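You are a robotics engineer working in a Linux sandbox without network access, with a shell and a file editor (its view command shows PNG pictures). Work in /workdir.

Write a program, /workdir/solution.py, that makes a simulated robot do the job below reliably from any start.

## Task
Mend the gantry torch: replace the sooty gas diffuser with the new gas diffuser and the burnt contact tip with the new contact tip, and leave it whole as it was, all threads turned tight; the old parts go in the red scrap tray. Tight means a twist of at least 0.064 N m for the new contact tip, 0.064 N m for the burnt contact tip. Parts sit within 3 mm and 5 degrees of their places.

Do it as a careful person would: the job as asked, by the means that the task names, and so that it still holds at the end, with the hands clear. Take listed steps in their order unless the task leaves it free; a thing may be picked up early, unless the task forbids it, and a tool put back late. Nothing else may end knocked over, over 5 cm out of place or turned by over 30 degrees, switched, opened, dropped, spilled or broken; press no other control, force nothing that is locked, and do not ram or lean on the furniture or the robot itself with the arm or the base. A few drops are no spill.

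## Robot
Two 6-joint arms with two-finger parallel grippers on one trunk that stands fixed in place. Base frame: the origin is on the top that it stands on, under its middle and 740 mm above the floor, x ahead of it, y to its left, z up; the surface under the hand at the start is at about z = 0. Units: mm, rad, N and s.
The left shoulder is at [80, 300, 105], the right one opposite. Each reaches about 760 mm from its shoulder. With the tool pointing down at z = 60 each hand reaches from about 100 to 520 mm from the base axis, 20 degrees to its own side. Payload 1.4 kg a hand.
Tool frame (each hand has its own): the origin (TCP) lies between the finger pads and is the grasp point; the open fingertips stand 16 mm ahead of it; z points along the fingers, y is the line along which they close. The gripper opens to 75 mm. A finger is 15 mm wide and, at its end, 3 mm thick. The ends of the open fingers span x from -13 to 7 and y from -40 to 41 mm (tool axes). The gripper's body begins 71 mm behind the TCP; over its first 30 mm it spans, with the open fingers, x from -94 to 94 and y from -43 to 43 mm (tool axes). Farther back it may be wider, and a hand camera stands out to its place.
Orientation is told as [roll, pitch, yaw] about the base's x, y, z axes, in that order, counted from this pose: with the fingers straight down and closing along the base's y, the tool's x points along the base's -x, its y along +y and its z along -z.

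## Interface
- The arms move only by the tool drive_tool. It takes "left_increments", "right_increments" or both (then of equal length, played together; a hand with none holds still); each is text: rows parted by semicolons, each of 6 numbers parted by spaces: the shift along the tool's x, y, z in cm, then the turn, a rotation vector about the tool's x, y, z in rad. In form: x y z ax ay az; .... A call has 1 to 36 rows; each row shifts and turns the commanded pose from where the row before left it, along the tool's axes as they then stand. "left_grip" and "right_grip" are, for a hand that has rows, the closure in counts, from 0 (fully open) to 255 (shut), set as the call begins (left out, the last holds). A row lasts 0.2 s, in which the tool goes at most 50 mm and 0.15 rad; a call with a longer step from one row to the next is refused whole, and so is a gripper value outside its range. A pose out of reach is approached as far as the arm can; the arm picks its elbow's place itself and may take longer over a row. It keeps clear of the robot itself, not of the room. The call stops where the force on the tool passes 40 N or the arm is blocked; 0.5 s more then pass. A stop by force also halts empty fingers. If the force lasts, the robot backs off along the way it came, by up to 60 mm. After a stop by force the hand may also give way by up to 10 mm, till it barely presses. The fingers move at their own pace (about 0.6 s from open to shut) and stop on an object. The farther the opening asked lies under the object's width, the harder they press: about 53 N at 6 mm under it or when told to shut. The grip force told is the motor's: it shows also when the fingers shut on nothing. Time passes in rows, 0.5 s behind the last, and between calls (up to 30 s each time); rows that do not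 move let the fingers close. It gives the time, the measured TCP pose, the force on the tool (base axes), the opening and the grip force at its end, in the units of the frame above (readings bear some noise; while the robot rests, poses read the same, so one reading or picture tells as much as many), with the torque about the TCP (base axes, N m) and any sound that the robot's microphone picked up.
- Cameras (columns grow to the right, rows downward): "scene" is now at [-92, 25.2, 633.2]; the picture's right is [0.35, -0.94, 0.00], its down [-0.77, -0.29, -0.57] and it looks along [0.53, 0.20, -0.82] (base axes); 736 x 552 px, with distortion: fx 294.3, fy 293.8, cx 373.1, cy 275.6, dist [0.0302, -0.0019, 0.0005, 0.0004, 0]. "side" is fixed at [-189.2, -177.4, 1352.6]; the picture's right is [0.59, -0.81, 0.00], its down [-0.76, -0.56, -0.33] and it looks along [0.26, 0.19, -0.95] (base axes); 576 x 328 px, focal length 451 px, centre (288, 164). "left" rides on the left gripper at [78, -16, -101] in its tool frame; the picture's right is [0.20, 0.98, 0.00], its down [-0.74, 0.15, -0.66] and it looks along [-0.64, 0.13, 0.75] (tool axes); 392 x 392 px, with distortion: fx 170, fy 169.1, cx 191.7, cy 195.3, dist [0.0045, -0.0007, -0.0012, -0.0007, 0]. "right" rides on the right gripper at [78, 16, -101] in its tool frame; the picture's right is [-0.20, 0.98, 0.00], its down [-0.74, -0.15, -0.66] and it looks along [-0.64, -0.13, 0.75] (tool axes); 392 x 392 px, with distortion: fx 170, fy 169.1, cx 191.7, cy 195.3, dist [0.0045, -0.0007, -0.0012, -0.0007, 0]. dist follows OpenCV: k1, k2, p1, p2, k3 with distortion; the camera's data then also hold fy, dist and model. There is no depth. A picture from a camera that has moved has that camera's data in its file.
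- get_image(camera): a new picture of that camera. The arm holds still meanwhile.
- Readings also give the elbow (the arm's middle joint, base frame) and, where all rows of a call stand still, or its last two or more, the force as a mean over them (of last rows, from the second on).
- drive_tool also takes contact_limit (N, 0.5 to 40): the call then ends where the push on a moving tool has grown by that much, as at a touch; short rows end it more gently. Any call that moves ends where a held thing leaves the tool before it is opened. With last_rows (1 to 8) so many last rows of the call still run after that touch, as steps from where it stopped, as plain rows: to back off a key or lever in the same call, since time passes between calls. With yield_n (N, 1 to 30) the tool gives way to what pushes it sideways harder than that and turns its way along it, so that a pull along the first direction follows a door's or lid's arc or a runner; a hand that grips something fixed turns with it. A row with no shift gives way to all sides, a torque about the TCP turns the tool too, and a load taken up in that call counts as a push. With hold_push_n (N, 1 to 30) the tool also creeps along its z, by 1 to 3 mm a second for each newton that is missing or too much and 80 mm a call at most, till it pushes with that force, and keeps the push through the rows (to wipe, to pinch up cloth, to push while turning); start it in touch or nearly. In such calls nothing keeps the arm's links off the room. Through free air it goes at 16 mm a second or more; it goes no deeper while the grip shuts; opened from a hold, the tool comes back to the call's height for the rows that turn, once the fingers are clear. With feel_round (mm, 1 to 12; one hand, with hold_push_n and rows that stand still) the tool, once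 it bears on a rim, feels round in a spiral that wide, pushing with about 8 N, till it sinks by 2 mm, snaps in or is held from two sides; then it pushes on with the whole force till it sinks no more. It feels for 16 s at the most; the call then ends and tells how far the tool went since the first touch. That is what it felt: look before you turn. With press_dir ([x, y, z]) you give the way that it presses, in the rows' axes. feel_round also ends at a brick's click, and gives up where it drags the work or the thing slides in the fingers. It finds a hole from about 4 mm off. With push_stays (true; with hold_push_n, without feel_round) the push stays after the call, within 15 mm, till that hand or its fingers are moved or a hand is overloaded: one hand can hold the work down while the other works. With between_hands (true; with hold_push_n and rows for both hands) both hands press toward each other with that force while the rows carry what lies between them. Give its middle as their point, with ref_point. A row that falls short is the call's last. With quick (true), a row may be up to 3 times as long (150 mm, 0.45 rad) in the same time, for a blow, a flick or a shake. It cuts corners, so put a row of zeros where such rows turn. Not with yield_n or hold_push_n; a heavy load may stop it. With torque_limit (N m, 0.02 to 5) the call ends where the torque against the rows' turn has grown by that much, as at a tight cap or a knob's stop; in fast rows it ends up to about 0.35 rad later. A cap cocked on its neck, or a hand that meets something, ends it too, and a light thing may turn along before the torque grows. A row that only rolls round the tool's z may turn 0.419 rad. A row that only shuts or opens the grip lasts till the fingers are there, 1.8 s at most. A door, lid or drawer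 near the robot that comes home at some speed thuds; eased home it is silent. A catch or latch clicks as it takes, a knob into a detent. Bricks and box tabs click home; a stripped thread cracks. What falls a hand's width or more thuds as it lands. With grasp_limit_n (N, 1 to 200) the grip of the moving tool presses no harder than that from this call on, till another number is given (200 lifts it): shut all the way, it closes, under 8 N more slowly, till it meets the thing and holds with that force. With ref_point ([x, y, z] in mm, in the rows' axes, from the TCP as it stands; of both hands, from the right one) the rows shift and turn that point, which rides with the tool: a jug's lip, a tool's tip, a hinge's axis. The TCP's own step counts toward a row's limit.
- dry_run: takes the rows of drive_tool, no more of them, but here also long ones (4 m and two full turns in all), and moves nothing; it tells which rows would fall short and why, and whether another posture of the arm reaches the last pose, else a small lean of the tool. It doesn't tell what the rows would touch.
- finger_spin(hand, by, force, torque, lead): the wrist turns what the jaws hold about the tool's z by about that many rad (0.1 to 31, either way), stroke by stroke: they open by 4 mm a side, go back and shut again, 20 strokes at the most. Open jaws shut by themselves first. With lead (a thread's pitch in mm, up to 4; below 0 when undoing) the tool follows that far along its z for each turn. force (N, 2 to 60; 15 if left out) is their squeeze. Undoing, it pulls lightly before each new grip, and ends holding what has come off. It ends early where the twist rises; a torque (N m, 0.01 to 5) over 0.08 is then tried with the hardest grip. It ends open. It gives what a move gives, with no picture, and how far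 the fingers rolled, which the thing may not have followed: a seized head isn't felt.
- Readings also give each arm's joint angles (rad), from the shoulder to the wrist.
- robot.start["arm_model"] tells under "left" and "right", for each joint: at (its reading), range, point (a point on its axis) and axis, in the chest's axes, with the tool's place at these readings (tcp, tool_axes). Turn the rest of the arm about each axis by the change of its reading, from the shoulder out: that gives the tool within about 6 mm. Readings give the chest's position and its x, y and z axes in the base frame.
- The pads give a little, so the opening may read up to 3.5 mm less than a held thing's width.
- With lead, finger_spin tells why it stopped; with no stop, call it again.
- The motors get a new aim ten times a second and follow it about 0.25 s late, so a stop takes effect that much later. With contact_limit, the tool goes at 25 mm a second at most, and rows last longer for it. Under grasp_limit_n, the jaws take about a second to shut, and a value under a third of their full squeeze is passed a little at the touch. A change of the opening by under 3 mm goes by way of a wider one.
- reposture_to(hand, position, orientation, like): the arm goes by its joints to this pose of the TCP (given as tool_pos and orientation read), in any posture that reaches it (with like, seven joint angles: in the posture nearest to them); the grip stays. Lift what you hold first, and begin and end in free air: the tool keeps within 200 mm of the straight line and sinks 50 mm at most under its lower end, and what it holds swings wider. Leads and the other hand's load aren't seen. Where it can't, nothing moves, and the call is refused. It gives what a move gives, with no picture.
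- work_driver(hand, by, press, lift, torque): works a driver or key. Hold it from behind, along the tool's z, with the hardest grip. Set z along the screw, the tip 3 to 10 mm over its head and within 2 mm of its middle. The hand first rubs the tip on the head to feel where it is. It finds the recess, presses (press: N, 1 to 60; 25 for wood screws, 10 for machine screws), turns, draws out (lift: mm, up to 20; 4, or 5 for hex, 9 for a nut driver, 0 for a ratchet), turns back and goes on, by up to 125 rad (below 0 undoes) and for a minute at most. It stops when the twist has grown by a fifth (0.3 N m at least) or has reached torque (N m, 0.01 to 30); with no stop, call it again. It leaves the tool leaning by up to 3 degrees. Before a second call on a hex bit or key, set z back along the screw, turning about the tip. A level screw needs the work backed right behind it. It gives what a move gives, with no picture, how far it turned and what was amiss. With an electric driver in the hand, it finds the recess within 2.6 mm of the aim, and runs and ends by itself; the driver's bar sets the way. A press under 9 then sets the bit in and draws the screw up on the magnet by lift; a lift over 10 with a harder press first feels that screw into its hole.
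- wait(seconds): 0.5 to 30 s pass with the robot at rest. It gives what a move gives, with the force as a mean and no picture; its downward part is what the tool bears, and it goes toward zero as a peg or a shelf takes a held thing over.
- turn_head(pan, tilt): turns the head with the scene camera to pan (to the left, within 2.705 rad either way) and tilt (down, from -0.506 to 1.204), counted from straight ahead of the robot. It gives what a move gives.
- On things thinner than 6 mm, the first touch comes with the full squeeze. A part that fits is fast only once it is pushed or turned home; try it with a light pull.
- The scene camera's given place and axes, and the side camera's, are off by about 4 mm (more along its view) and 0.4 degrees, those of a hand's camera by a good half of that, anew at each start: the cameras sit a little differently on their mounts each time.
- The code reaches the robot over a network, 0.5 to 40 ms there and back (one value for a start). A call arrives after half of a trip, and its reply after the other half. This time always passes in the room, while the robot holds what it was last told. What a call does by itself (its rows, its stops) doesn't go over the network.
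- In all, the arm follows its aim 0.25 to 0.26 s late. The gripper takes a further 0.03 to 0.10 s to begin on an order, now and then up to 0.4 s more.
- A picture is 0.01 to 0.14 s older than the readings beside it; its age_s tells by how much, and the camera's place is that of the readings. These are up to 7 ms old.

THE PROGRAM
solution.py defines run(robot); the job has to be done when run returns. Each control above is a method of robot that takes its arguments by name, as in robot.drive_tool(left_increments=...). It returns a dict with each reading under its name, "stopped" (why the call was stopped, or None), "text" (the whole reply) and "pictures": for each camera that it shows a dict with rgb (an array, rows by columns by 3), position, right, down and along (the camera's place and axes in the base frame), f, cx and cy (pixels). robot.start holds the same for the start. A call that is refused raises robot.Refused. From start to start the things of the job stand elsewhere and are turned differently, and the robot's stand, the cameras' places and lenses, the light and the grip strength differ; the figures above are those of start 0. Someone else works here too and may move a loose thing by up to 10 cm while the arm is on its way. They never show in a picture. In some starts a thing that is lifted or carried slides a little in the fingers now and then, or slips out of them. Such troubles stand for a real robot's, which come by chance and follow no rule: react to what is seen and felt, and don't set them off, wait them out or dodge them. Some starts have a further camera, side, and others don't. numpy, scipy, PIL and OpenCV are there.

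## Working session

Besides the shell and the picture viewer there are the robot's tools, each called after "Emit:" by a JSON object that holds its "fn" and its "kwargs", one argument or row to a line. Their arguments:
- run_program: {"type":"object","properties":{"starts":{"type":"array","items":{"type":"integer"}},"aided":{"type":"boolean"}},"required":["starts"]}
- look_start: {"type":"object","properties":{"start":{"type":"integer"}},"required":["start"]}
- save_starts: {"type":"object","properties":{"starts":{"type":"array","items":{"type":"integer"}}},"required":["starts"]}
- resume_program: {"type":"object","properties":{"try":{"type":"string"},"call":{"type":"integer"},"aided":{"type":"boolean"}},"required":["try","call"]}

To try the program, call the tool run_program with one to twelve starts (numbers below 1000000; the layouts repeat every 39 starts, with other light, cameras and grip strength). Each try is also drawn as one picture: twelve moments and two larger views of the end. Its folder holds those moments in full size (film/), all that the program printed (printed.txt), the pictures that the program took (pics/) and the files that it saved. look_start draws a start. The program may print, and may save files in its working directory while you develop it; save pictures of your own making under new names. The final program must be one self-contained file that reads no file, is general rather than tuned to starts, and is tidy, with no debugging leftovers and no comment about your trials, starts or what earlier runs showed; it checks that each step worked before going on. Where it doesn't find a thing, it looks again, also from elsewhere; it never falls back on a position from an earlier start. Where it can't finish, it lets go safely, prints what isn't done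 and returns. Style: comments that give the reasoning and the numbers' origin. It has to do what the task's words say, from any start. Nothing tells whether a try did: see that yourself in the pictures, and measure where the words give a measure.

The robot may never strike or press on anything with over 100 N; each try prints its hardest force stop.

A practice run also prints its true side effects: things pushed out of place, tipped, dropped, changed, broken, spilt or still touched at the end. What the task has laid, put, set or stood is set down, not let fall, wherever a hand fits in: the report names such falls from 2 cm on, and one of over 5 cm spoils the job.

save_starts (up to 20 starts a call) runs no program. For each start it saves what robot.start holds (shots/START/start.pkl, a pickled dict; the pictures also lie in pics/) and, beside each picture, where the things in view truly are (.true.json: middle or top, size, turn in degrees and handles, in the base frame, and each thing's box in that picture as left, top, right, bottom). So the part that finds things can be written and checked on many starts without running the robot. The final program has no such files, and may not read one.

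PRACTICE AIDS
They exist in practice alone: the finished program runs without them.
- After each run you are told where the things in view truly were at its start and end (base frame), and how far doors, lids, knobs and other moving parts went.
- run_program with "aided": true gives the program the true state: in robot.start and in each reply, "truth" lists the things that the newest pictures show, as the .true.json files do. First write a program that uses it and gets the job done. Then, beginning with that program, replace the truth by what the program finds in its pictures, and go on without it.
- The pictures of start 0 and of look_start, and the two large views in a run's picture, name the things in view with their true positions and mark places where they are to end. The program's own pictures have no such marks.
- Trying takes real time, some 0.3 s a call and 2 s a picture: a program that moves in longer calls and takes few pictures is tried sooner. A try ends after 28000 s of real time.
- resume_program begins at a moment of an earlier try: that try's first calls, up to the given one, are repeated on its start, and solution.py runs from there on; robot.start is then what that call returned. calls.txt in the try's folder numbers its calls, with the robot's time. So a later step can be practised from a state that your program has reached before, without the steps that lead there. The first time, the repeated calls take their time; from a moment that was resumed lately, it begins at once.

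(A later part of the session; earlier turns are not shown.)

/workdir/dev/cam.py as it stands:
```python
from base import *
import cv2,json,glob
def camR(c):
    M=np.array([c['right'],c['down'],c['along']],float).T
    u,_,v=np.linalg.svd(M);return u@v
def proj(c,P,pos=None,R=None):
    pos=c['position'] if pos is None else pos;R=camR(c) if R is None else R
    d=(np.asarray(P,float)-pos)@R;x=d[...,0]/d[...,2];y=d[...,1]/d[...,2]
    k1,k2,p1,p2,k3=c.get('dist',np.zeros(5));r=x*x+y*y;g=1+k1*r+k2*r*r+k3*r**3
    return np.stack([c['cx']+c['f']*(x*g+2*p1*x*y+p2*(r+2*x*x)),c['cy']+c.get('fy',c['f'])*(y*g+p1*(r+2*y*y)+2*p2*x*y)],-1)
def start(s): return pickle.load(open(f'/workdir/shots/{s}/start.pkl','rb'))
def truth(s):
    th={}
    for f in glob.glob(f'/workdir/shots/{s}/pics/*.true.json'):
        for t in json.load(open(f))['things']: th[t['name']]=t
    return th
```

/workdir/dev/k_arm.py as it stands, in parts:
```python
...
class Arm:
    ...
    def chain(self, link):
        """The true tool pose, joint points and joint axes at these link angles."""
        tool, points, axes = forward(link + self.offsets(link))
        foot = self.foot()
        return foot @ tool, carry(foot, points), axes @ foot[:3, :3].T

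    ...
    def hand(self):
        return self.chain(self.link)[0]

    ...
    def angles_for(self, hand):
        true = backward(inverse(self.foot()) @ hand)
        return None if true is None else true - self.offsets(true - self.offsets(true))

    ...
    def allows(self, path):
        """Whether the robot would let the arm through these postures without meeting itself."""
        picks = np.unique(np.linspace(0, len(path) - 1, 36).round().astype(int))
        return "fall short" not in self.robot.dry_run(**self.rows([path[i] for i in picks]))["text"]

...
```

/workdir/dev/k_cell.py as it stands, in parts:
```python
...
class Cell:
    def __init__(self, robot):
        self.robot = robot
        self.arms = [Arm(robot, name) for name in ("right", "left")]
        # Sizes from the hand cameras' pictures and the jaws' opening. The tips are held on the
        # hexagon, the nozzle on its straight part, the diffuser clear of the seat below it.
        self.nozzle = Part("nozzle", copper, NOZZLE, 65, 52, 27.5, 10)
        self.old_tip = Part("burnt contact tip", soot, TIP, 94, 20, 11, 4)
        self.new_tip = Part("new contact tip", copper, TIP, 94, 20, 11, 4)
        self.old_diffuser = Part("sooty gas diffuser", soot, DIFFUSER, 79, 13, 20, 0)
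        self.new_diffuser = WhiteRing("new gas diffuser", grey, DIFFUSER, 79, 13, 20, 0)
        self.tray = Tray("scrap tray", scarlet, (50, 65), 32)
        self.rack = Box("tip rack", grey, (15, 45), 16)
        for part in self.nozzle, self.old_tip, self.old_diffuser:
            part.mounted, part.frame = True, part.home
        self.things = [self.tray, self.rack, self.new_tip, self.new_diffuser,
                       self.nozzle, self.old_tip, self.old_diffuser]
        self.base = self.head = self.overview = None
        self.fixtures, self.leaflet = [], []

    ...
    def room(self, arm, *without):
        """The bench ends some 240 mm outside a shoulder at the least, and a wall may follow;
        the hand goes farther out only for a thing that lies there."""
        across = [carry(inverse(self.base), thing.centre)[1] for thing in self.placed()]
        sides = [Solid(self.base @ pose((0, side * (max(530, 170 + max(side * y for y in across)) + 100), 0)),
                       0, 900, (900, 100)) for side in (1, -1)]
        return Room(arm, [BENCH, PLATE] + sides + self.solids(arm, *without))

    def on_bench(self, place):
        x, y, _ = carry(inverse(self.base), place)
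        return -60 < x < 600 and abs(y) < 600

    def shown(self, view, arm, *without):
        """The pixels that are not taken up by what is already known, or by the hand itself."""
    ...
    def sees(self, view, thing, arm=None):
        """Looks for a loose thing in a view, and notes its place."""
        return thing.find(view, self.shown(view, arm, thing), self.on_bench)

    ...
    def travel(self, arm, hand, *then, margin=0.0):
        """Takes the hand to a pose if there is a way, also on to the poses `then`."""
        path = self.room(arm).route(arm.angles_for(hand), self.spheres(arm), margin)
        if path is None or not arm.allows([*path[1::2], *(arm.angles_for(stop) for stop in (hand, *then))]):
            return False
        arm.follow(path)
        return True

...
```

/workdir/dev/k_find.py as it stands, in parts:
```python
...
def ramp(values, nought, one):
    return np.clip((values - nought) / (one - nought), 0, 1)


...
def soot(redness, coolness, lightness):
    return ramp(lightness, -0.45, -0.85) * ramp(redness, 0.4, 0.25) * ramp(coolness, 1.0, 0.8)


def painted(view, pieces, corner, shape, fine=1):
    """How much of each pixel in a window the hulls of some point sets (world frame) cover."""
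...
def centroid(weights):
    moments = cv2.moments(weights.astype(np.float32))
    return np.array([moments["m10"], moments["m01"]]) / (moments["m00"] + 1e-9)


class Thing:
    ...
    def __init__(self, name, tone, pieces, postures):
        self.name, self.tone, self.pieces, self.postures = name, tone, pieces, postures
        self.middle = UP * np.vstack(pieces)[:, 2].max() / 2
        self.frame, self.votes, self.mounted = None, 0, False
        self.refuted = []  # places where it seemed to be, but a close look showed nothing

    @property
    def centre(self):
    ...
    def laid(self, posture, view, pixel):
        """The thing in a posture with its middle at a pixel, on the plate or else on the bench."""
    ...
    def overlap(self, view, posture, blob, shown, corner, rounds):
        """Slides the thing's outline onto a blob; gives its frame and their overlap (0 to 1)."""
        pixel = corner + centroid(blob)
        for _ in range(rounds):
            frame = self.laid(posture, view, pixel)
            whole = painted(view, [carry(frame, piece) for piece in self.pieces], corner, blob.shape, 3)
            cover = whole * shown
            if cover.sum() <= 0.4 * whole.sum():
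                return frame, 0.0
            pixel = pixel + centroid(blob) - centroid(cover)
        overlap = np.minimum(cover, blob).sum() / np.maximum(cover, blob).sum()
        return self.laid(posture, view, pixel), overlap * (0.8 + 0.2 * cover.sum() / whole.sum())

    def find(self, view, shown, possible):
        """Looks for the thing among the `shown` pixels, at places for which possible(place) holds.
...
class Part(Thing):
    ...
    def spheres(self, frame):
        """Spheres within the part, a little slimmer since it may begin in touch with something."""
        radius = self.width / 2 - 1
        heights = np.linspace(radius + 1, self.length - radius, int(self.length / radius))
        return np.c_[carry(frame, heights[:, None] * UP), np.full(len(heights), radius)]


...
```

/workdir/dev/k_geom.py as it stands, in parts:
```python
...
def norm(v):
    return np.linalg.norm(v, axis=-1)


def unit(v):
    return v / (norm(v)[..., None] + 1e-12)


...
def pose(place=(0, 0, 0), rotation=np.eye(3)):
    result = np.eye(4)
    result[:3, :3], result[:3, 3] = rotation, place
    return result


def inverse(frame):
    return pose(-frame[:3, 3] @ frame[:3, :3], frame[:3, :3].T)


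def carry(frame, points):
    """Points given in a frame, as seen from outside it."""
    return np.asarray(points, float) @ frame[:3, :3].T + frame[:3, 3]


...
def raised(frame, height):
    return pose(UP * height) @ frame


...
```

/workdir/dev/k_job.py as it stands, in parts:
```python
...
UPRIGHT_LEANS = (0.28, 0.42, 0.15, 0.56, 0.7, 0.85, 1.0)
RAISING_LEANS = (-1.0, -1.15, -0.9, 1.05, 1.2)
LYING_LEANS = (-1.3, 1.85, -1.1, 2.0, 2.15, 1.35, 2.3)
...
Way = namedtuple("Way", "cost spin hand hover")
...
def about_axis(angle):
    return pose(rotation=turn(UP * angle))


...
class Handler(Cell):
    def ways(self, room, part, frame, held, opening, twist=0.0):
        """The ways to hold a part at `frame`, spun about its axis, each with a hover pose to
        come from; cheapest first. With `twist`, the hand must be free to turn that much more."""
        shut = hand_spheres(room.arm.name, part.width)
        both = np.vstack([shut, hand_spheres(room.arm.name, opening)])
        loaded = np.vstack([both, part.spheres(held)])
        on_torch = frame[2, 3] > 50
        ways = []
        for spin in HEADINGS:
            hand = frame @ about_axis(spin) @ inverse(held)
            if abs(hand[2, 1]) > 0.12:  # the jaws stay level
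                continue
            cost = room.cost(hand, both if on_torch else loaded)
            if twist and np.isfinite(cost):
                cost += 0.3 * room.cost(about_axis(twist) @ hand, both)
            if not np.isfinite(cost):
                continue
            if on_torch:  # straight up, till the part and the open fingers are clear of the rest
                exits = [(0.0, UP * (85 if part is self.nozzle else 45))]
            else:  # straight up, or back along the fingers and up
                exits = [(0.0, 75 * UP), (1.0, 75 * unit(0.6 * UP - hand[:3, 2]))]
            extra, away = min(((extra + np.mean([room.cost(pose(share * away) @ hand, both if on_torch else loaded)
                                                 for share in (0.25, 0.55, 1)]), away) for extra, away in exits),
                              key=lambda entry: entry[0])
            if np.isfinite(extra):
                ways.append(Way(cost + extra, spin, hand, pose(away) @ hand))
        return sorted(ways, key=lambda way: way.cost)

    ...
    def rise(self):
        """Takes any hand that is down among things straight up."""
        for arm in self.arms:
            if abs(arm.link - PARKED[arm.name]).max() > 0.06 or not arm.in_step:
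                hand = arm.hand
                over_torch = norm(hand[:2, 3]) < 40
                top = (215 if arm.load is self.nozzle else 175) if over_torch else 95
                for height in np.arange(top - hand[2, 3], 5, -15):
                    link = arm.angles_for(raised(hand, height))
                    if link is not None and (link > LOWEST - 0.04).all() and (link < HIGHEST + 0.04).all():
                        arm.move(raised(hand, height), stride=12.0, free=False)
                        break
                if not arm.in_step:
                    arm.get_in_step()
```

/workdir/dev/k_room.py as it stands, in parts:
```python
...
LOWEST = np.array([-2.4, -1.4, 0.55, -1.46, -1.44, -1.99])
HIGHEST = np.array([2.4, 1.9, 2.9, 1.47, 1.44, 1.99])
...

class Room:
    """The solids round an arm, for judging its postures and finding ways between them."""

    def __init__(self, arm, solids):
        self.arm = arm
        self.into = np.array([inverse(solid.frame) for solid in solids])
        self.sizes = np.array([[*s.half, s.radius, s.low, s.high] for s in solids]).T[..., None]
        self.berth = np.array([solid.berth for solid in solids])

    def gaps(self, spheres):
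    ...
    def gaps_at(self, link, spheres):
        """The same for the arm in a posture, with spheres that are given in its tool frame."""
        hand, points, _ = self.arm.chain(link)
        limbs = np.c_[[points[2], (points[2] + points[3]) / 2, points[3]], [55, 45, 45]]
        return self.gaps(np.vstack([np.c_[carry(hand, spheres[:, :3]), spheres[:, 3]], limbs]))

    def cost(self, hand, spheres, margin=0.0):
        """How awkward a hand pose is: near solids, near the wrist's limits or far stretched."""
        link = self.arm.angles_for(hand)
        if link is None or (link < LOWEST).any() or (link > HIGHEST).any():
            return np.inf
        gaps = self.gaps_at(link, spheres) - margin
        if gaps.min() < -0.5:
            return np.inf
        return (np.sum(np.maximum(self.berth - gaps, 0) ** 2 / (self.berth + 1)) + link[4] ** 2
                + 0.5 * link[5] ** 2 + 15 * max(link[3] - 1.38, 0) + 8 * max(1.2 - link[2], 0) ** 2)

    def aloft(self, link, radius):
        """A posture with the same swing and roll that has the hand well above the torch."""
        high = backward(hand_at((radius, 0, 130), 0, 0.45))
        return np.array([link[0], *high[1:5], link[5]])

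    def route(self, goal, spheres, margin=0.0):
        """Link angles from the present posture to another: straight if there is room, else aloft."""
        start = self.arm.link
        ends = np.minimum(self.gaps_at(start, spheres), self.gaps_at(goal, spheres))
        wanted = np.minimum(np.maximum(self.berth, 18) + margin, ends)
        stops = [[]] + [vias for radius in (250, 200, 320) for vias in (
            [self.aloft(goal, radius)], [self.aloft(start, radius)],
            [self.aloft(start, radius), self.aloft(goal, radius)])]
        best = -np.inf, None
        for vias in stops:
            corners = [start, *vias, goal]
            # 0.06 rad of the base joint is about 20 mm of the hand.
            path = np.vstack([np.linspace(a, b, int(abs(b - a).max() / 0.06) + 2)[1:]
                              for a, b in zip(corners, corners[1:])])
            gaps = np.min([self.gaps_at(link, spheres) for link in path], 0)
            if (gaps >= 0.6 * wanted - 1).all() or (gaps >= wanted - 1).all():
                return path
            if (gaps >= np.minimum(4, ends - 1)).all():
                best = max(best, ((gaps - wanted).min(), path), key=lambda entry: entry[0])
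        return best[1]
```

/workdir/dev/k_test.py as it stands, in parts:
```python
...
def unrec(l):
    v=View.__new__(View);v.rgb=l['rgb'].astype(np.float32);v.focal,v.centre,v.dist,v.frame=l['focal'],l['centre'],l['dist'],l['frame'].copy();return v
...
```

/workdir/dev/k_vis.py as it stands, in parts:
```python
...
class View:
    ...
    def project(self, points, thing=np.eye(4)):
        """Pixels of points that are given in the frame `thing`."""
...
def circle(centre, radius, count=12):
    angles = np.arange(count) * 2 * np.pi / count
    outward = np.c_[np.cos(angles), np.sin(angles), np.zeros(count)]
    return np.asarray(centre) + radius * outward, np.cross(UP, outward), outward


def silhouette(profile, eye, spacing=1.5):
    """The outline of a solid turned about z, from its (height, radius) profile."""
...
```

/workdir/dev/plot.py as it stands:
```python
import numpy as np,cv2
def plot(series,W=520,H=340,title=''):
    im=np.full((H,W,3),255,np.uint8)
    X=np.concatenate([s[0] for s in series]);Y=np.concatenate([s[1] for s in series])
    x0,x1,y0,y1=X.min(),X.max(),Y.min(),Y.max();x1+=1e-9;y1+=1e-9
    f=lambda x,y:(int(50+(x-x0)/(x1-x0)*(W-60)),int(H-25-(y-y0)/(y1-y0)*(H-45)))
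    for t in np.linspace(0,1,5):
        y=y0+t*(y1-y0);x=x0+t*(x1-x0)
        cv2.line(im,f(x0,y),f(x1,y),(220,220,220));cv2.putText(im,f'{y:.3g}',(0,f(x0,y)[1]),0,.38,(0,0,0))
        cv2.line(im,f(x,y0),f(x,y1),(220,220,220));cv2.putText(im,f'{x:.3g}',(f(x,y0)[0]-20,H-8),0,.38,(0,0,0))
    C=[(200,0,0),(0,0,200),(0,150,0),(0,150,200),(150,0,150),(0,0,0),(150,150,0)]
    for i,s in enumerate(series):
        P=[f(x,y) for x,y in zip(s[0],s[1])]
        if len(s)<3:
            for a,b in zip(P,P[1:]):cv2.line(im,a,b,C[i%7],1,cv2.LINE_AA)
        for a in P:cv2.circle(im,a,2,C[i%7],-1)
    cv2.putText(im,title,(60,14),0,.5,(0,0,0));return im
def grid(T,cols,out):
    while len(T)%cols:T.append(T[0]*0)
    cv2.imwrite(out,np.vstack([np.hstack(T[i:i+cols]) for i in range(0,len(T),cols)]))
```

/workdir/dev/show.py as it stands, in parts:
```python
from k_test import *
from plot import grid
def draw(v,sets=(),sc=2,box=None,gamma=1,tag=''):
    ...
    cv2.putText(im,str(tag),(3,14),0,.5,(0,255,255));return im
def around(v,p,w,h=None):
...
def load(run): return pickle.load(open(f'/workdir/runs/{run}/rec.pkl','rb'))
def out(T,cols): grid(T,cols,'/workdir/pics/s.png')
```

```bash
cd /workdir/runs/020_start0; cut -c1-210 log.txt
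```

```text
   0    0 prepare ========
   8   12 sees scrap tray [ -8.1 301.   16. ] up fit0.92 err [1.9 1.  0. ]
   8   12 sees tip rack [  31.9 -220.3    8. ] up fit0.94 err False
   8   12 sees new contact tip [  29.9 -100.    22.5] up fit0.76 err [-0.1  0.  -0.5]
   8   12 sees new gas diffuser [ -35.5 -262.7   10. ] up fit0.95 err [ 2.5 -0.7  0. ]
   8   12 survey #0
  11   21 sight_torch #1 True r [-55.  -53.9 211.8] h63 l0.33 o75.4 sd0.9
  14   26 sight_torch #2 True r [ 27.5 -46.3 178.3] h104 l0.45 o75.4 sd0.5
  18   37 sight_torch #3 True r [-62.2  38.6 151.3] h15 l0.34 o75.4 sd0.3
  22   51 sight_torch #4 True l [-53.7 111.  210.8] h-46 l0.26 o75.3 sd0.6
  25   58 sight_torch #5 True l [-47.1  42.  175.9] h14 l0.30 o75.3 sd0.4
  29   68 sight_torch #6 True l [  9.1  91.7 148.4] h-104 l0.30 o75.3 sd0.3
  29   68 take_nozzle_off ========
  31   74 sees scrap tray [ -8.  300.9  16. ] up fit0.98 err [2.  0.9 0. ]
  31   74 sees tip rack [  31.8 -220.4    8. ] up fit1.02 err False
  31   74 sees new contact tip [ 29.8 -99.9  22.5] up fit0.84 err [-0.2  0.1 -0.5]
  31   74 sees new gas diffuser [ -35.6 -262.6   10. ] up fit1.03 err [ 2.4 -0.6  0. ]
  31   74 survey #7
  34   84 approach nozzle cost2 op45 arc0 l [ -3.    2.3 209.2] h-60 l0.28 o46.0
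  35   84 sight_torch #8 True l [ -3.3   1.9 207.8] h-60 l0.28 o46.0 sd0.3
  41   96 shut_on l [ -1.    3.4 124.9] h-60 l0.28 o27.9 F[ 0.2 -0.4 -0.2]
  42  100    !! drive_tool ['heard: pop'] None
  42  100 lift l [ -2.7   4.7 206.1] h-59 l0.27 o27.9
  44  103 bring l [-34.1  -1.  175.5] h-50 l0.62 o29.6 goal [-128.1  -58.3    0. ]
  45  107    !! drive_tool [] stopped in row 17 (left hand): the force on the tool passed its limit at 43 N (the readings are from after the stop); the commanded pose is now the measured one
  45  107 TROUBLE the left arm stopped: stopped in row 17 (left hand): the force on the tool passed its limit at 43 N (the readings are from after the stop); the commanded pose is now the measured one
  45  107 recover ========
  48  111 bring l [-32.3  -4.5 174.3] h-50 l0.66 o29.0 goal [-128.1  -58.3    0. ]
  49  115    !! drive_tool [] stopped in row 18 (left hand): the force on the tool passed its limit at 43 N (the readings are from after the stop); the commanded pose is now the measured one
  49  115 TROUBLE the left arm stopped: stopped in row 18 (left hand): the force on the tool passed its limit at 43 N (the readings are from after the stop); the commanded pose is now the measured one
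  49  115 recover ========
  53  122 bring l [-134.7  -54.3  129.2] h-59 l0.26 o27.2 goal [-128.1  -58.3    0. ]
  55  126 let_go l [-132.4  -52.8   61.8] h-60 l0.27 o27.2 foot [-131.   -55.     1.8] F[-0.2  1.8  3.9]
  60  140 take_nozzle_off ========
  61  140 sees scrap tray [ -8.  301.1  16. ] up fit0.99 err [2.  1.1 0. ]
  61  140 sees tip rack [  31.9 -220.2    8. ] up fit1.02 err False
  61  140 sees new contact tip [ 29.9 -99.9  22.5] up fit0.84 err [-0.1  0.1 -0.5]
  61  140 sees new gas diffuser [ -35.5 -262.6   10. ] up fit1.03 err [ 2.5 -0.6  0. ]
  61  140 sees nozzle [-136.2  -57.9   38. ] up fit0.71 err [-6.2  0.1  0. ]
  61  140 survey #9
  61  140 scrap ======== burnt contact tip
  62  140 sees scrap tray [ -8. 301.  16.] up fit0.99 err [2. 1. 0.]
  62  140 sees tip rack [  31.8 -220.4    8. ] up fit1.02 err False
  62  140 sees new contact tip [ 29.9 -99.9  22.5] up fit0.85 err [-0.1  0.1 -0.5]
  62  140 sees new gas diffuser [ -35.6 -262.5   10. ] up fit1.03 err [ 2.4 -0.5  0. ]
  62  140 sees nozzle [-136.1  -57.9   38. ] up fit0.70 err [-6.1  0.1  0. ]
  62  140 survey #10
  65  152 approach burnt contact tip cost7 op28 arc9 l [ -1.2   1.2 165.8] h-105 l0.28 o28.0
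  66  152 sight_torch #11 True l [ -1.6   1.1 165.7] h-105 l0.29 o28.0 sd0.3
  76  169 shut_on l [  0.8   1.8 121.3] h-104 l0.29 o11.4 F[-1.9  0.5  0.2]
  78  178 swing_back l [ -1.4  -0.2 121.5] h14 l0.29 o10.8 tw 
  84  194 shut_on l [  0.8   2.7 121.8] h-105 l0.28 o10.9 F[-1.1  1.1  0.4]
  86  202 swing_back l [ -2.7  -0.6 122.2] h14 l0.28 o10.9 tw 
  90  216 shut_on l [  0.8   3.2 122.1] h-105 l0.28 o10.8 F[-0.3  1.3 -0.2]
  92  224 swing_back l [ -2.9  -0.5 122.4] h14 l0.28 o10.8 tw 
  96  237 shut_on l [  0.8   2.5 121.7] h-105 l0.28 o11.1 F[ 2.3 -1.9  2. ]
  98  246 swing_back l [ -2.5  -0.2 121.9] h14 l0.28 o11.1 tw 
 101  254 sight_torch #12 True l [  1.4   3.2 122.7] h-104 l0.28 o27.8 sd0.3
 105  262 shut_on l [  1.1   2.9 122.6] h-106 l0.28 o11.1 F[-2.   2.4  0. ]
 107  270 swing_back l [ -3.2  -1.  123. ] h14 l0.28 o11.1 tw 
 114  288 shut_on l [  0.5   2.8 122.5] h-105 l0.28 o10.8 F[-0.7  0.8 -0.4]
 116  296 swing_back l [ -2.5  -0.3 122.7] h14 l0.28 o10.8 tw 
 120  309 shut_on l [  0.6   2.4 123.5] h-105 l0.28 o10.7 F[-0.6  1.7  1. ]
 122  318 swing_back l [ -3.1  -0.8 123.8] h14 l0.28 o10.7 tw 
 129  335 shut_on l [  0.6   2.7 123.7] h-105 l0.27 o10.8 F[-0.9  1.3  0. ]
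 132  346 holds_fast True rose 0.2 l [ -3.2  -0.8 124.4] h14 l0.28 o10.8
 133  347 swing_back l [ -3.3  -1.4 124.6] h14 l0.28 o10.8 tw 
 136  356 sight_torch #13 True l [  0.6   2.5 124. ] h-104 l0.28 o28.1 sd0.3
 138  360 shut_on l [  1.1   2.3 124. ] h-104 l0.28 o10.7 F[-0.5  1.3  0.8]
 141  371 holds_fast True rose 0.1 l [ -2.8  -0.8 124.2] h14 l0.28 o10.7
 142  372 swing_back l [ -2.7  -0.8 124.2] h14 l0.28 o10.7 tw 
 148  388 shut_on l [  0.7   2.8 124.9] h-105 l0.28 o10.6 F[-0.3  1.2 -0.1]
 151  399 holds_fast True rose 0.1 l [ -3.8  -1.2 125.4] h14 l0.28 o10.6
 152  400 swing_back l [ -3.6  -1.1 125.3] h14 l0.28 o10.6 tw 
 157  415 shut_on l [  0.6   2.9 124.4] h-105 l0.27 o10.8 F[0.5 0.4 0. ]
 160  425 holds_fast True rose -0.3 l [ -3.5  -0.5 124.8] h14 l0.28 o10.8
 161  426 swing_back l [ -3.7  -0.8 124.8] h14 l0.28 o10.8 tw 
 165  439 shut_on l [  0.5   3.1 124.6] h-105 l0.28 o10.6 F[-1.1  1.6  0.4]
 168  449 holds_fast True rose -0.0 l [ -4.2  -1.3 125.3] h14 l0.28 o10.6
 169  451 swing_back l [ -3.9  -1.1 124.9] h14 l0.27 o10.6 tw 
 172  460 sight_torch #14 True l [  1.6   2.2 124.9] h-104 l0.28 o27.5 sd0.3
 174  464 shut_on l [  1.2   2.6 124.1] h-104 l0.28 o10.7 F[-0.5 -1.  -0.2]
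 177  474 holds_fast False rose 4.7 l [ -4.4  -0.1 130.4] h14 l0.28 o10.7
 178  476 lift l [ -3.3  -0.7 169.7] h14 l0.28 o10.7
 180  483 bring l [-12.8 326.6 104. ] h29 l0.29 o10.7 goal [ -8. 331.   4.]
 181  483 sight_torch #15 False l [-12.8 326.6 104. ] h29 l0.29 o10.7 sd3.4 load err [-1.  -1.8 -1.9]
 181  483 sees scrap tray [-10.4 298.   16. ] up fit1.03 err [-0.4 -2.   0. ]
 183  489 let_go l [-12.  327.1  29.8] h29 l0.27 o10.7 foot [ -9.5 328.5   2.3] F[0.2 0.4 3.4]
 187  494 sight_torch #16 False l [-13.9 326.4 103.9] h29 l0.28 o24.0 sd3.5
 187  494 TROUBLE the burnt contact tip is not seen in the tray
 187  494 recover ========
 188  497 scrap ======== burnt contact tip
 188  497 search burnt contact tip
 189  497 sees scrap tray [ -8.  300.9  16. ] up fit0.98 err [2.  0.9 0. ]
 189  497 sees tip rack [  31.9 -220.3    8. ] up fit1.02 err False
 189  497 sees new contact tip [ 29.8 -99.8  22.5] up fit0.85 err [-0.2  0.2 -0.5]
 189  497 sees new gas diffuser [ -35.7 -262.5   10. ] up fit1.03 err [ 2.3 -0.5  0. ]
 189  497 sees nozzle [-136.2  -57.9   38. ] up fit0.70 err [-6.2  0.1  0. ]
 189  497 sees burnt contact tip NO (true [ -8. 331.  27.])
 189  497 survey #17
 192  505 sight_torch #18 True l [-59.4  59.6 175.7] h-44 l0.35 o24.0 sd0.2
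 192  505 sees burnt contact tip NO (true [ -8. 331.  27.])
 195  511 sight_torch #19 True l [ 15.8  50.7 177.5] h-104 l0.31 o24.0 sd0.3
 195  511 sees burnt contact tip NO (true [ -8. 331.  27.])
 199  524 sight_torch #20 True r [-45.  -73.  176.1] h60 l0.35 o75.4 sd0.5
 199  524 sees burnt contact tip NO (true [ -8. 331.  27.])
 202  530 sight_torch #21 True r [-103.5    0.7  177.3] h0 l0.45 o75.4 sd0.3
 202  530 sees burnt contact tip NO (true [ -8. 331.  27.])
 207  544 sight_torch #22 True r [ -23.  -250.7  176.1] h29 l0.35 o75.4 sd0.7
 207  544 sees burnt contact tip NO (true [ -8. 331.  27.])
 211  557 sight_torch #23 True r [-176.7 -250.5  176.4] h60 l0.31 o75.4 sd0.9
 211  557 sees burnt contact tip NO (true [ -8. 331.  27.])
 215  570 sight_torch #24 True l [-21.5 136.3 175.7] h-30 l0.36 o24.0 sd0.2
 215  570 sees burnt contact tip NO (true [ -8. 331.  27.])
 219  583 sight_torch #25 True l [-172.1  132.6  177.3] h-59 l0.32 o24.0 sd0.4
 219  583 sees burnt contact tip NO (true [ -8. 331.  27.])
 223  594 sight_torch #26 False r [ -30.6 -415.6  176.3] h-15 l0.35 o75.4 sd2.3
 223  594 sees burnt contact tip NO (true [ -8. 331.  27.])
 227  599 sight_torch #27 True l [-34.5 298.1 174.6] h14 l0.35 o24.0 sd0.8
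 227  599 sees burnt contact tip NO (true [ -8. 331.  27.])
 228  601 TROUBLE the burnt contact tip is not to be found
 228  601 recover ========
 228  601 scrap ======== burnt contact tip
 228  601 search burnt contact tip
 229  601 sees scrap tray [ -8.  300.9  16. ] up fit0.99 err [2.  0.9 0. ]
 229  601 sees tip rack [  31.9 -220.3    8. ] up fit1.03 err False
 229  601 sees new contact tip [ 29.8 -99.8  22.5] up fit0.84 err [-0.2  0.2 -0.5]
 229  601 sees new gas diffuser [ -35.7 -262.6   10. ] up fit1.03 err [ 2.3 -0.6  0. ]
 229  601 sees nozzle [-136.1  -57.9   38. ] up fit0.70 err [-6.1  0.1  0. ]
 229  601 sees burnt contact tip NO (true [ -8. 331.  27.])
 229  601 survey #28
 232  609 sight_torch #29 True l [-58.6  59.9 175.8] h-44 l0.34 o24.0 sd0.2
 232  609 sees burnt contact tip NO (true [ -8. 331.  27.])
 235  615 sight_torch #30 True l [ 16.2  49.3 177.4] h-104 l0.31 o24.0 sd0.3
 235  615 sees burnt contact tip NO (true [ -8. 331.  27.])
 239  628 sight_torch #31 True r [-44.2 -74.1 177.3] h59 l0.36 o75.4 sd0.4
 239  628 sees burnt contact tip NO (true [ -8. 331.  27.])
 242  635 sight_torch #32 True r [-103.8    0.4  177.5] h0 l0.45 o75.4 sd0.3
 242  635 sees burnt contact tip NO (true [ -8. 331.  27.])
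 247  649 sight_torch #33 True r [ -21.2 -249.4  174.4] h29 l0.34 o75.4 sd0.5
 247  649 sees burnt contact tip NO (true [ -8. 331.  27.])
 251  662 sight_torch #34 True r [-172.9 -250.   175.2] h60 l0.31 o75.4 sd0.8
 251  662 sees burnt contact tip NO (true [ -8. 331.  27.])
 255  675 sight_torch #35 True l [-23.1 133.7 174.2] h-29 l0.35 o24.0 sd0.2
 255  675 sees burnt contact tip NO (true [ -8. 331.  27.])
 259  688 sight_torch #36 True l [-173.5  134.3  175.5] h-59 l0.31 o24.0 sd0.4
 259  688 sees burnt contact tip [ -17.1 -251.5    5.5] lying130 fit0.72 err [  -9.1 -582.5  -21.5]
 260  696 TROUBLE no hand gets at the burnt contact tip
 260  696 recover ========
 260  696 scrap ======== burnt contact tip
 261  696 sees scrap tray [ -8.  300.9  16. ] up fit0.99 err [2.  0.9 0. ]
 261  696 sees tip rack [  31.9 -220.4    8. ] up fit1.02 err False
 261  696 sees new contact tip [ 29.7 -99.9  22.5] up fit0.84 err [-0.3  0.1 -0.5]
 261  696 sees new gas diffuser [ -35.4 -262.6   10. ] up fit1.03 err [ 2.6 -0.6  0. ]
 261  696 sees nozzle [-136.1  -57.9   38. ] up fit0.71 err [-6.1  0.1  0. ]
 261  696 sees burnt contact tip NO (true [ -8. 331.  27.])
 261  696 survey #37
 261  696 TROUBLE no hand gets at the burnt contact tip
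 261  696 recover ========
 261  696 scrap ======== burnt contact tip
 262  696 sees scrap tray [ -8.  300.8  16. ] up fit0.98 err [2.  0.8 0. ]
 262  696 sees tip rack [  31.9 -220.3    8. ] up fit1.02 err False
 262  696 sees new contact tip [ 29.7 -99.9  22.5] up fit0.85 err [-0.3  0.1 -0.5]
 262  696 sees new gas diffuser [ -35.3 -262.7   10. ] up fit1.03 err [ 2.7 -0.7  0. ]
 262  696 sees nozzle [-136.1  -57.9   38. ] up fit0.71 err [-6.1  0.1  0. ]
 262  696 sees burnt contact tip NO (true [ -8. 331.  27.])
 262  696 survey #38
 262  696 TROUBLE no hand gets at the burnt contact tip
 262  696 recover ========
```

View /workdir/runs/020_start0/film.png

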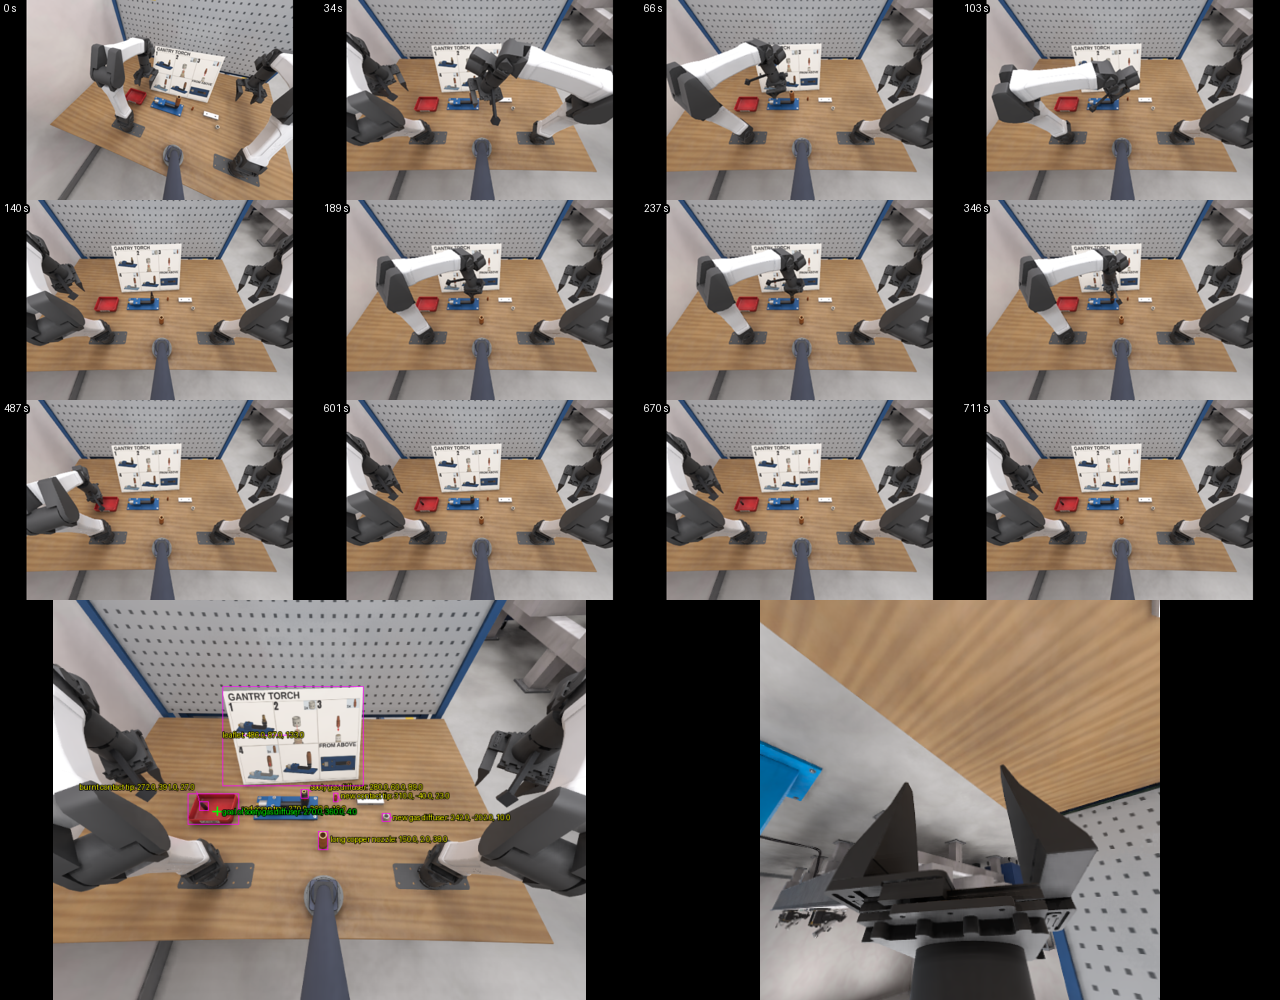

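```bash
cd /workdir/dev; cat > v.py <<'E'
# v.py run idx[:box] ...   draws recorded views with the believed things
from k_steps import *
from show import draw,load,out,unrec,around
import sys,glob
def runs(n):return glob.glob(f'/workdir/runs/{int(n):03d}_*')[0].split('/')[-1]
PROF={'nozzle':NOZZLE,'burnt contact tip':TIP,'new contact tip':TIP,'sooty gas diffuser':DIFFUSER,'new gas diffuser':DIFFUSER}
if __name__=='__main__':
  T=[]
  for a in sys.argv[1:]:
    if a[0]=='r':L=load(runs(a[1:]));continue
    i,*z=a.split(':');l=L[int(i)];v=unrec(l);S=[]
    F=dict(l['things'])
    if l['load']:F[l['load']]=l['hand']@l['held']
    for n,f in F.items():
        if f is not None and n in PROF:
            try:S.append(v.project(silhouette(PROF[n],carry(inverse(f),v.eye),5)[0],f))
            except Exception:pass
    if z:
        q=z[0].split(',');w=int(q[-1]);p=np.array(q[:3],float) if len(q)>1 else carry(l['hand'],(0,0,10))
        T.append(cv2.resize(draw(v,S,max(1,480//w),around(v,p,w),.8,a),(480,480)))
    else:T.append(cv2.resize(draw(v,S,2,None,.8,a),(480,480)))
  out(T,min(len(T),3))
E
python3 v.py r20 15 16 16:-8,331,20,120 17:-8,331,20,80 17:-130,-58,38,80 36
```

```text
(no output)
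```

View /workdir/pics/s.png

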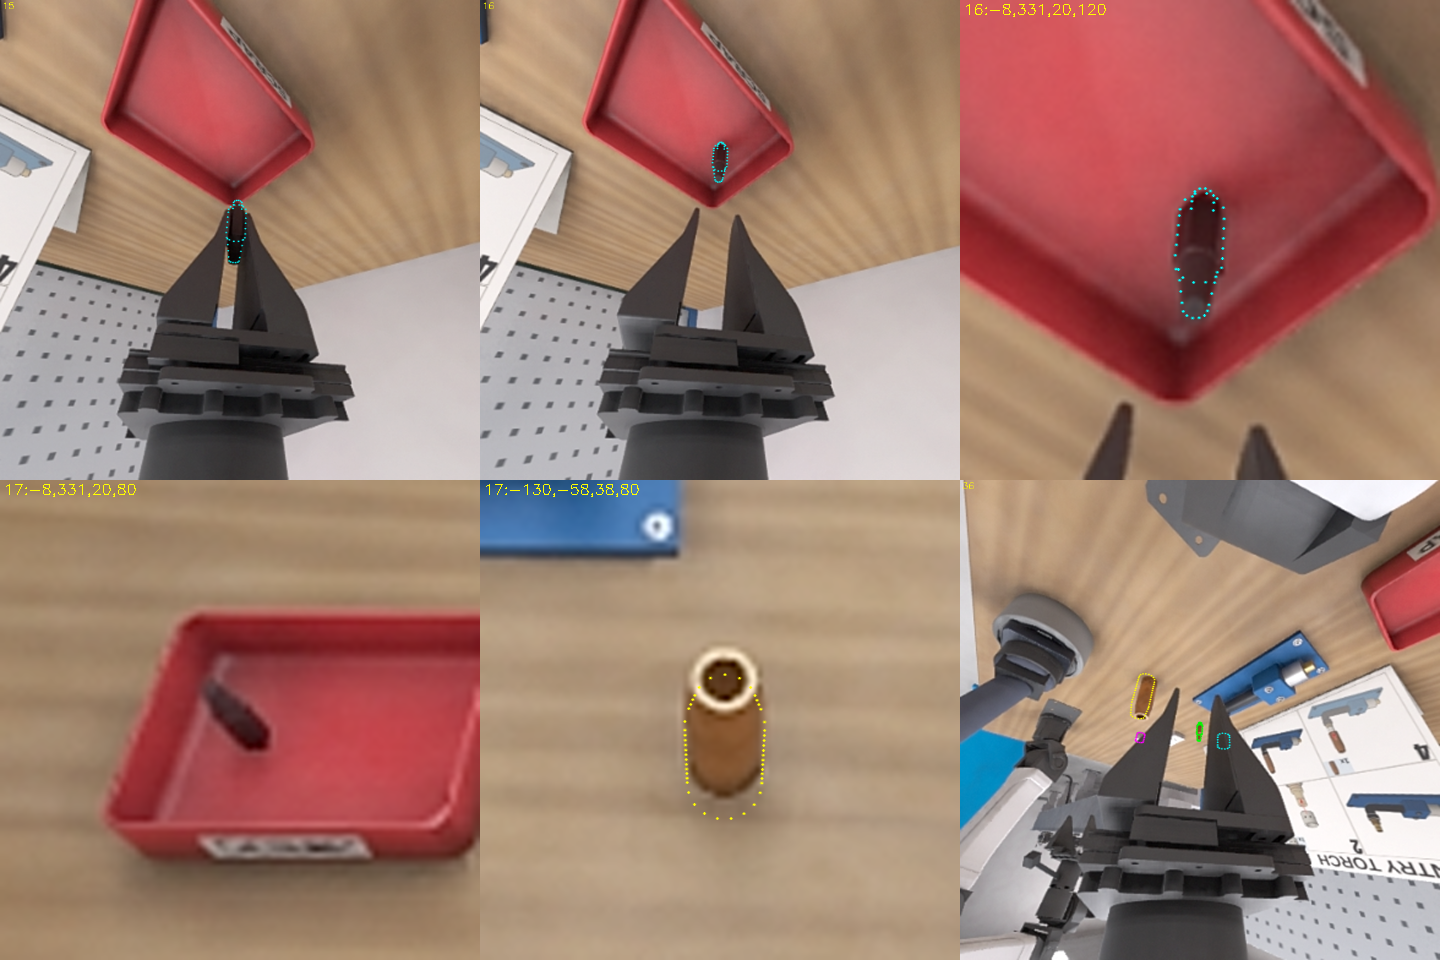

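```bash
cd /workdir/dev; cat > ed.py <<'E'
def rep(f,*pairs):
    s=open('/workdir/dev/'+f).read()
    for a,b in zip(pairs[::2],pairs[1::2]):
        assert s.count(a)==1,(f,s.count(a),a)
        s=s.replace(a,b)
    open('/workdir/dev/'+f,'w').write(s)
E
cat > e.py <<'E'
from ed import rep
rep('k_find.py',
'''    return ramp(lightness, -0.45, -0.85) * ramp(redness, 0.4, 0.25) * ramp(coolness, 1.0, 0.8)''',
'''    """Dark in the red channel, which holds even where the tray tints a part."""
    return ramp(lightness + (redness - coolness) / 3, -0.5, -0.9) * ramp(coolness, 1.0, 0.8)''',
'''        self.refuted = []  # places where it seemed to be, but a close look showed nothing
''','''        self.refuted = []  # places where it seemed to be, but a close look showed nothing
        self.blank = []  # faces of another colour, which count neither for nor against it
''',
'''            cover = whole * shown
            if cover.sum() <= 0.4 * whole.sum():
                return frame, 0.0
            pixel = pixel + centroid(blob) - centroid(cover)
        overlap = np.minimum(cover, blob).sum() / np.maximum(cover, blob).sum()
        return self.laid(posture, view, pixel), overlap * (0.8 + 0.2 * cover.sum() / whole.sum())''',
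'''            counted = 1 - painted(view, [carry(frame, face) for face in self.blank], corner, blob.shape)
            cover, seen = whole * shown * counted, blob * counted
            if cover.sum() <= 0.3 * whole.sum():
                return frame, 0.0
            pixel = pixel + centroid(seen) - centroid(cover)
        overlap = np.minimum(cover, seen).sum() / np.maximum(cover, seen).sum()
        return self.laid(posture, view, pixel), overlap * (0.8 + 0.2 * (whole * shown).sum() / whole.sum())''',
'''        """Spheres within the part, a little slimmer since it may begin in touch with something."""
        radius = self.width / 2 - 1
        heights = np.linspace(radius + 1, self.length - radius, int(self.length / radius))
        return np.c_[carry(frame, heights[:, None] * UP), np.full(len(heights), radius)]''',
'''        """Spheres along the part and round its rim; a little slim, as it may begin in touch."""
        radius = self.width / 2 - 1
        core = [(0, 0, z, radius) for z in np.linspace(radius + 1, self.length - radius, int(self.length / radius))]
        rim = np.c_[circle(2 * UP, self.profile[0][1] - 2)[0], np.ones(12)]
        spheres = np.vstack([core, rim])
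        return np.c_[carry(frame, spheres[:, :3]), spheres[:, 3]]''')
rep('k_cell.py',
'''        for part in self.nozzle, self.old_tip, self.old_diffuser:
''','''        self.nozzle.blank = [circle(self.nozzle.length * UP, 11.5)[0]]  # its white mouth
        for part in self.nozzle, self.old_tip, self.old_diffuser:
''',
'''        return thing.find(view, self.shown(view, arm, thing), self.on_bench)''',
'''        reach = 330 if arm else 1000  # farther off, a tip is under five pixels wide
        return thing.find(view, self.shown(view, arm, thing),
                          lambda place: self.on_bench(place) and norm(place - view.eye) < reach)''',
'''arm.allows([*path[1::2], *''','''arm.allows([*path, *''')
rep('k_room.py',
'''        """Link angles from the present posture to another: straight if there is room, else aloft."""
        start = self.arm.link
        ends = np.minimum(self.gaps_at(start, spheres), self.gaps_at(goal, spheres))
        wanted = np.minimum(np.maximum(self.berth, 18) + margin, ends)
        stops = [[]] + [vias for radius in (250, 200, 320) for vias in (
            [self.aloft(goal, radius)], [self.aloft(start, radius)],
            [self.aloft(start, radius), self.aloft(goal, radius)])]
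        best = -np.inf, None
        for vias in stops:
            corners = [start, *vias, goal]
            # 0.06 rad of the base joint is about 20 mm of the hand.
            path = np.vstack([np.linspace(a, b, int(abs(b - a).max() / 0.06) + 2)[1:]
                              for a, b in zip(corners, corners[1:])])
            gaps = np.min([self.gaps_at(link, spheres) for link in path], 0)
            if (gaps >= 0.6 * wanted - 1).all() or (gaps >= wanted - 1).all():
                return path
            if (gaps >= np.minimum(4, ends - 1)).all():
                best = max(best, ((gaps - wanted).min(), path), key=lambda entry: entry[0])
        return best[1]''',
'''        """Link angles from the present posture to another: straight if there is room, else
        level with the higher end, else aloft. Nothing is passed nearer than need be."""
        start = self.arm.link
        ends = np.minimum(self.gaps_at(start, spheres), self.gaps_at(goal, spheres))
        wanted = np.minimum(np.maximum(0.6 * self.berth, 18) + 0.6 * margin, ends) - 1
        hands = [self.arm.chain(link)[0] for link in (start, goal)]
        top = max(hand[2, 3] for hand in hands)
        stops = [[]] + [[self.arm.angles_for(raised(hand, top + more - hand[2, 3])) for hand in hands]
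                        for more in (0, 25, 60)]
        stops += [vias for radius in (250, 200, 320) for vias in (
            [self.aloft(goal, radius)], [self.aloft(start, radius)],
            [self.aloft(start, radius), self.aloft(goal, radius)])]
        best = -np.inf, None
        for vias in stops:
            if not all(map(in_range, vias)):
                continue
            corners = [start, *vias, goal]
            # Checked every 0.02 rad, some 8 mm of the hand; a row makes three such steps.
            path = np.vstack([np.linspace(a, b, 3 * int(abs(b - a).max() / 0.06) + 4)[1:]
                              for a, b in zip(corners, corners[1:]) if abs(b - a).max() > 1e-3 or b is goal])
            gaps = np.min([self.gaps_at(link, spheres) for link in path], 0)
            if (gaps >= wanted).all():
                return path[2::3]
            if (gaps >= np.minimum(8, ends - 3)).all():
                best = max(best, ((gaps - wanted).min(), path[2::3]), key=lambda entry: entry[0])
        return best[1]''',
'''class Room:
''','''def in_range(link, slack=0.03):
    return link is not None and (link > LOWEST - slack).all() and (link < HIGHEST + slack).all()


class Room:
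''',
'''        if link is None or (link < LOWEST).any() or (link > HIGHEST).any():''','''        if not in_range(link, 0):''')
rep('k_job.py',
'''RAISING_LEANS = (-1.0, -1.15, -0.9, 1.05, 1.2)''','''RAISING_LEANS = (1.05, 1.2, 1.35)''',
'''exits = [(0.0, UP * (85 if part is self.nozzle else 45))]''','''exits = [(0.0, UP * (97 if part is self.nozzle else 48))]''',
'''                exits = [(0.0, 75 * UP), (1.0, 75 * unit(0.6 * UP - hand[:3, 2]))]''',
'''                exits = [(back + (75 - length) / 5, length * unit(UP - back * hand[:3, 2]))
                         for back in (0, 0.5, 1.7) for length in (75, 50)]''',
'''            extra, away = min(((extra + np.mean([room.cost(pose(share * away) @ hand, both if on_torch else loaded)
                                                 for share in (0.25, 0.55, 1)]), away) for extra, away in exits),
                              key=lambda entry: entry[0])
            if np.isfinite(extra):
                ways.append(Way(cost + extra, spin, hand, pose(away) @ hand))''',
'''            best = np.inf, None
            for extra, away in exits:
                if extra < best[0]:
                    extra += np.mean([room.cost(pose(share * away) @ hand, spheres) for share in (0.25, 0.55, 1)])
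                    best = min(best, (extra, away), key=lambda entry: entry[0])
            if best[1] is not None:
                ways.append(Way(cost + best[0], spin, hand, pose(best[1]) @ hand))''',
'''        loaded = np.vstack([both, part.spheres(held)])
        on_torch = frame[2, 3] > 50
''','''        on_torch = frame[2, 3] > 50
        spheres = both if on_torch else np.vstack([both, part.spheres(held)])
''',
'''room.cost(hand, both if on_torch else loaded)''','''room.cost(hand, spheres)''',
'''room.cost(about_axis(twist) @ hand, both)''','''room.cost(about_axis(twist) @ hand, spheres)''',
'''                    link = arm.angles_for(raised(hand, height))
                    if link is not None and (link > LOWEST - 0.04).all() and (link < HIGHEST + 0.04).all():''',
'''                    if in_range(arm.angles_for(raised(hand, height))):''',
'(215 if arm.load is self.nozzle else 175)','(222 if arm.load is self.nozzle else 175)')
E
python3 e.py; OMP_NUM_THREADS=1 python3 t7.py 1 4 8
```

```text
1 r75/0.28/2 [-105  115] r-14/0.28/7x9 l-59/0.28/12 |r-59/0.28/29 |NONE stage NONE r105/0.28/1x9 |r75/0.28/2 r45/0.42/12 13s
4 r59/0.28/2 [-130  165] r-29/0.28/7x9 r29/0.28/12 |r-75/0.28/12 |NONE stage r-180/-1.30/2 r90/0.28/1x9 |r59/0.28/2 r29/0.42/12 16s
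8 r59/0.42/6 [-130   15] l-119/0.42/11x9 l-59/0.28/13 |r0/0.28/12 |r0/1.35/14 r119/0.42/5x9 |l-59/0.42/6 l-59/0.42/12 9s
```

Emit:
{"fn": "run_program", "kwargs": {
  "starts": [0,5],
  "aided": true
}}

```text
start 0: the program ran to its end; ended at 1272 s after 549 calls; force stops 0; side effects: none; picture: runs/021_start0/film.png
truly, at the start (base frame, mm): new gas diffuser middle [242.0, -202.0, 10.0], turned 155.0 degrees; new contact tip middle [310.0, -40.0, 23.0], turned -57.0 degrees; long copper nozzle middle [280.0, 60.0, 103.0], turned -90.0 degrees; scrap top [270.0, 360.0, 4.0], turned -90.0 degrees; red scrap tray middle [270.0, 360.0, 16.0], turned -90.0 degrees; leaflet middle [486.0, 87.0, 133.0], turned -86.0 degrees
truly, at the end (base frame, mm): new gas diffuser middle [280.0, 60.0, 89.0], turned -143.0 degrees; new contact tip middle [280.0, 60.0, 117.0], turned -55.0 degrees; long copper nozzle middle [281.0, 59.0, 104.0], turned -75.0 degrees; sooty gas diffuser middle [273.0, 332.0, 14.0], turned 16.0 degrees; burnt contact tip middle [269.0, 392.0, 27.0], turned 15.0 degrees; scrap top [270.0, 360.0, 4.0], turned -90.0 degrees; red scrap tray middle [270.0, 360.0, 16.0], turned -90.0 degrees; leaflet middle [486.0, 87.0, 133.0], turned -86.0 degrees
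put the nozzle back on: the nozzle can't be brought to its place
The torch is mended.
calls 549 pics 51 time 1272.3 cpu 53

start 5: the program ran to its end; ended at 12 s after 8 calls; force stops 0; side effects: none; picture: runs/021_start5/film.png
truly, at the start (base frame, mm): new gas diffuser middle [109.0, -81.0, 10.0], turned 78.0 degrees; new contact tip middle [139.0, -212.0, 23.0], turned 144.0 degrees; long copper nozzle middle [180.0, -140.0, 103.0], turned -90.0 degrees; scrap top [170.0, 160.0, 4.0], turned -90.0 degrees; leaflet middle [417.0, -142.0, 133.0], turned -88.0 degrees; red scrap tray middle [170.0, 160.0, 16.0], turned -90.0 degrees
truly, at the end (base frame, mm): new gas diffuser middle [109.0, -81.0, 10.0], turned 78.0 degrees; new contact tip middle [139.0, -212.0, 23.0], turned 144.0 degrees; long copper nozzle middle [180.0, -140.0, 103.0], turned -90.0 degrees; scrap top [170.0, 160.0, 4.0], turned -90.0 degrees; red scrap tray middle [170.0, 160.0, 16.0], turned -90.0 degrees; leaflet middle [417.0, -142.0, 133.0], turned -88.0 degrees
find the torch, the tray and the new parts: the right hand's camera gets no good view of the plate
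find the torch, the tray and the new parts: the right hand's camera gets no good view of the plate
find the torch, the tray and the new parts: the right hand's camera gets no good view of the plate
find the torch, the tray and the new parts: the right hand's camera gets no good view of the plate
find the torch, the tray and the new parts: the right hand's camera gets no good view of the plate
Not done: find the torch, the tray and the new parts; take the nozzle off; put the burnt contact tip in the scrap tray; put the sooty gas diffuser in the scrap tray; fit the new gas diffuser; screw the new contact tip in tight; put the nozzle back on
calls 8 pics 1 time 12.1 cpu 1
```

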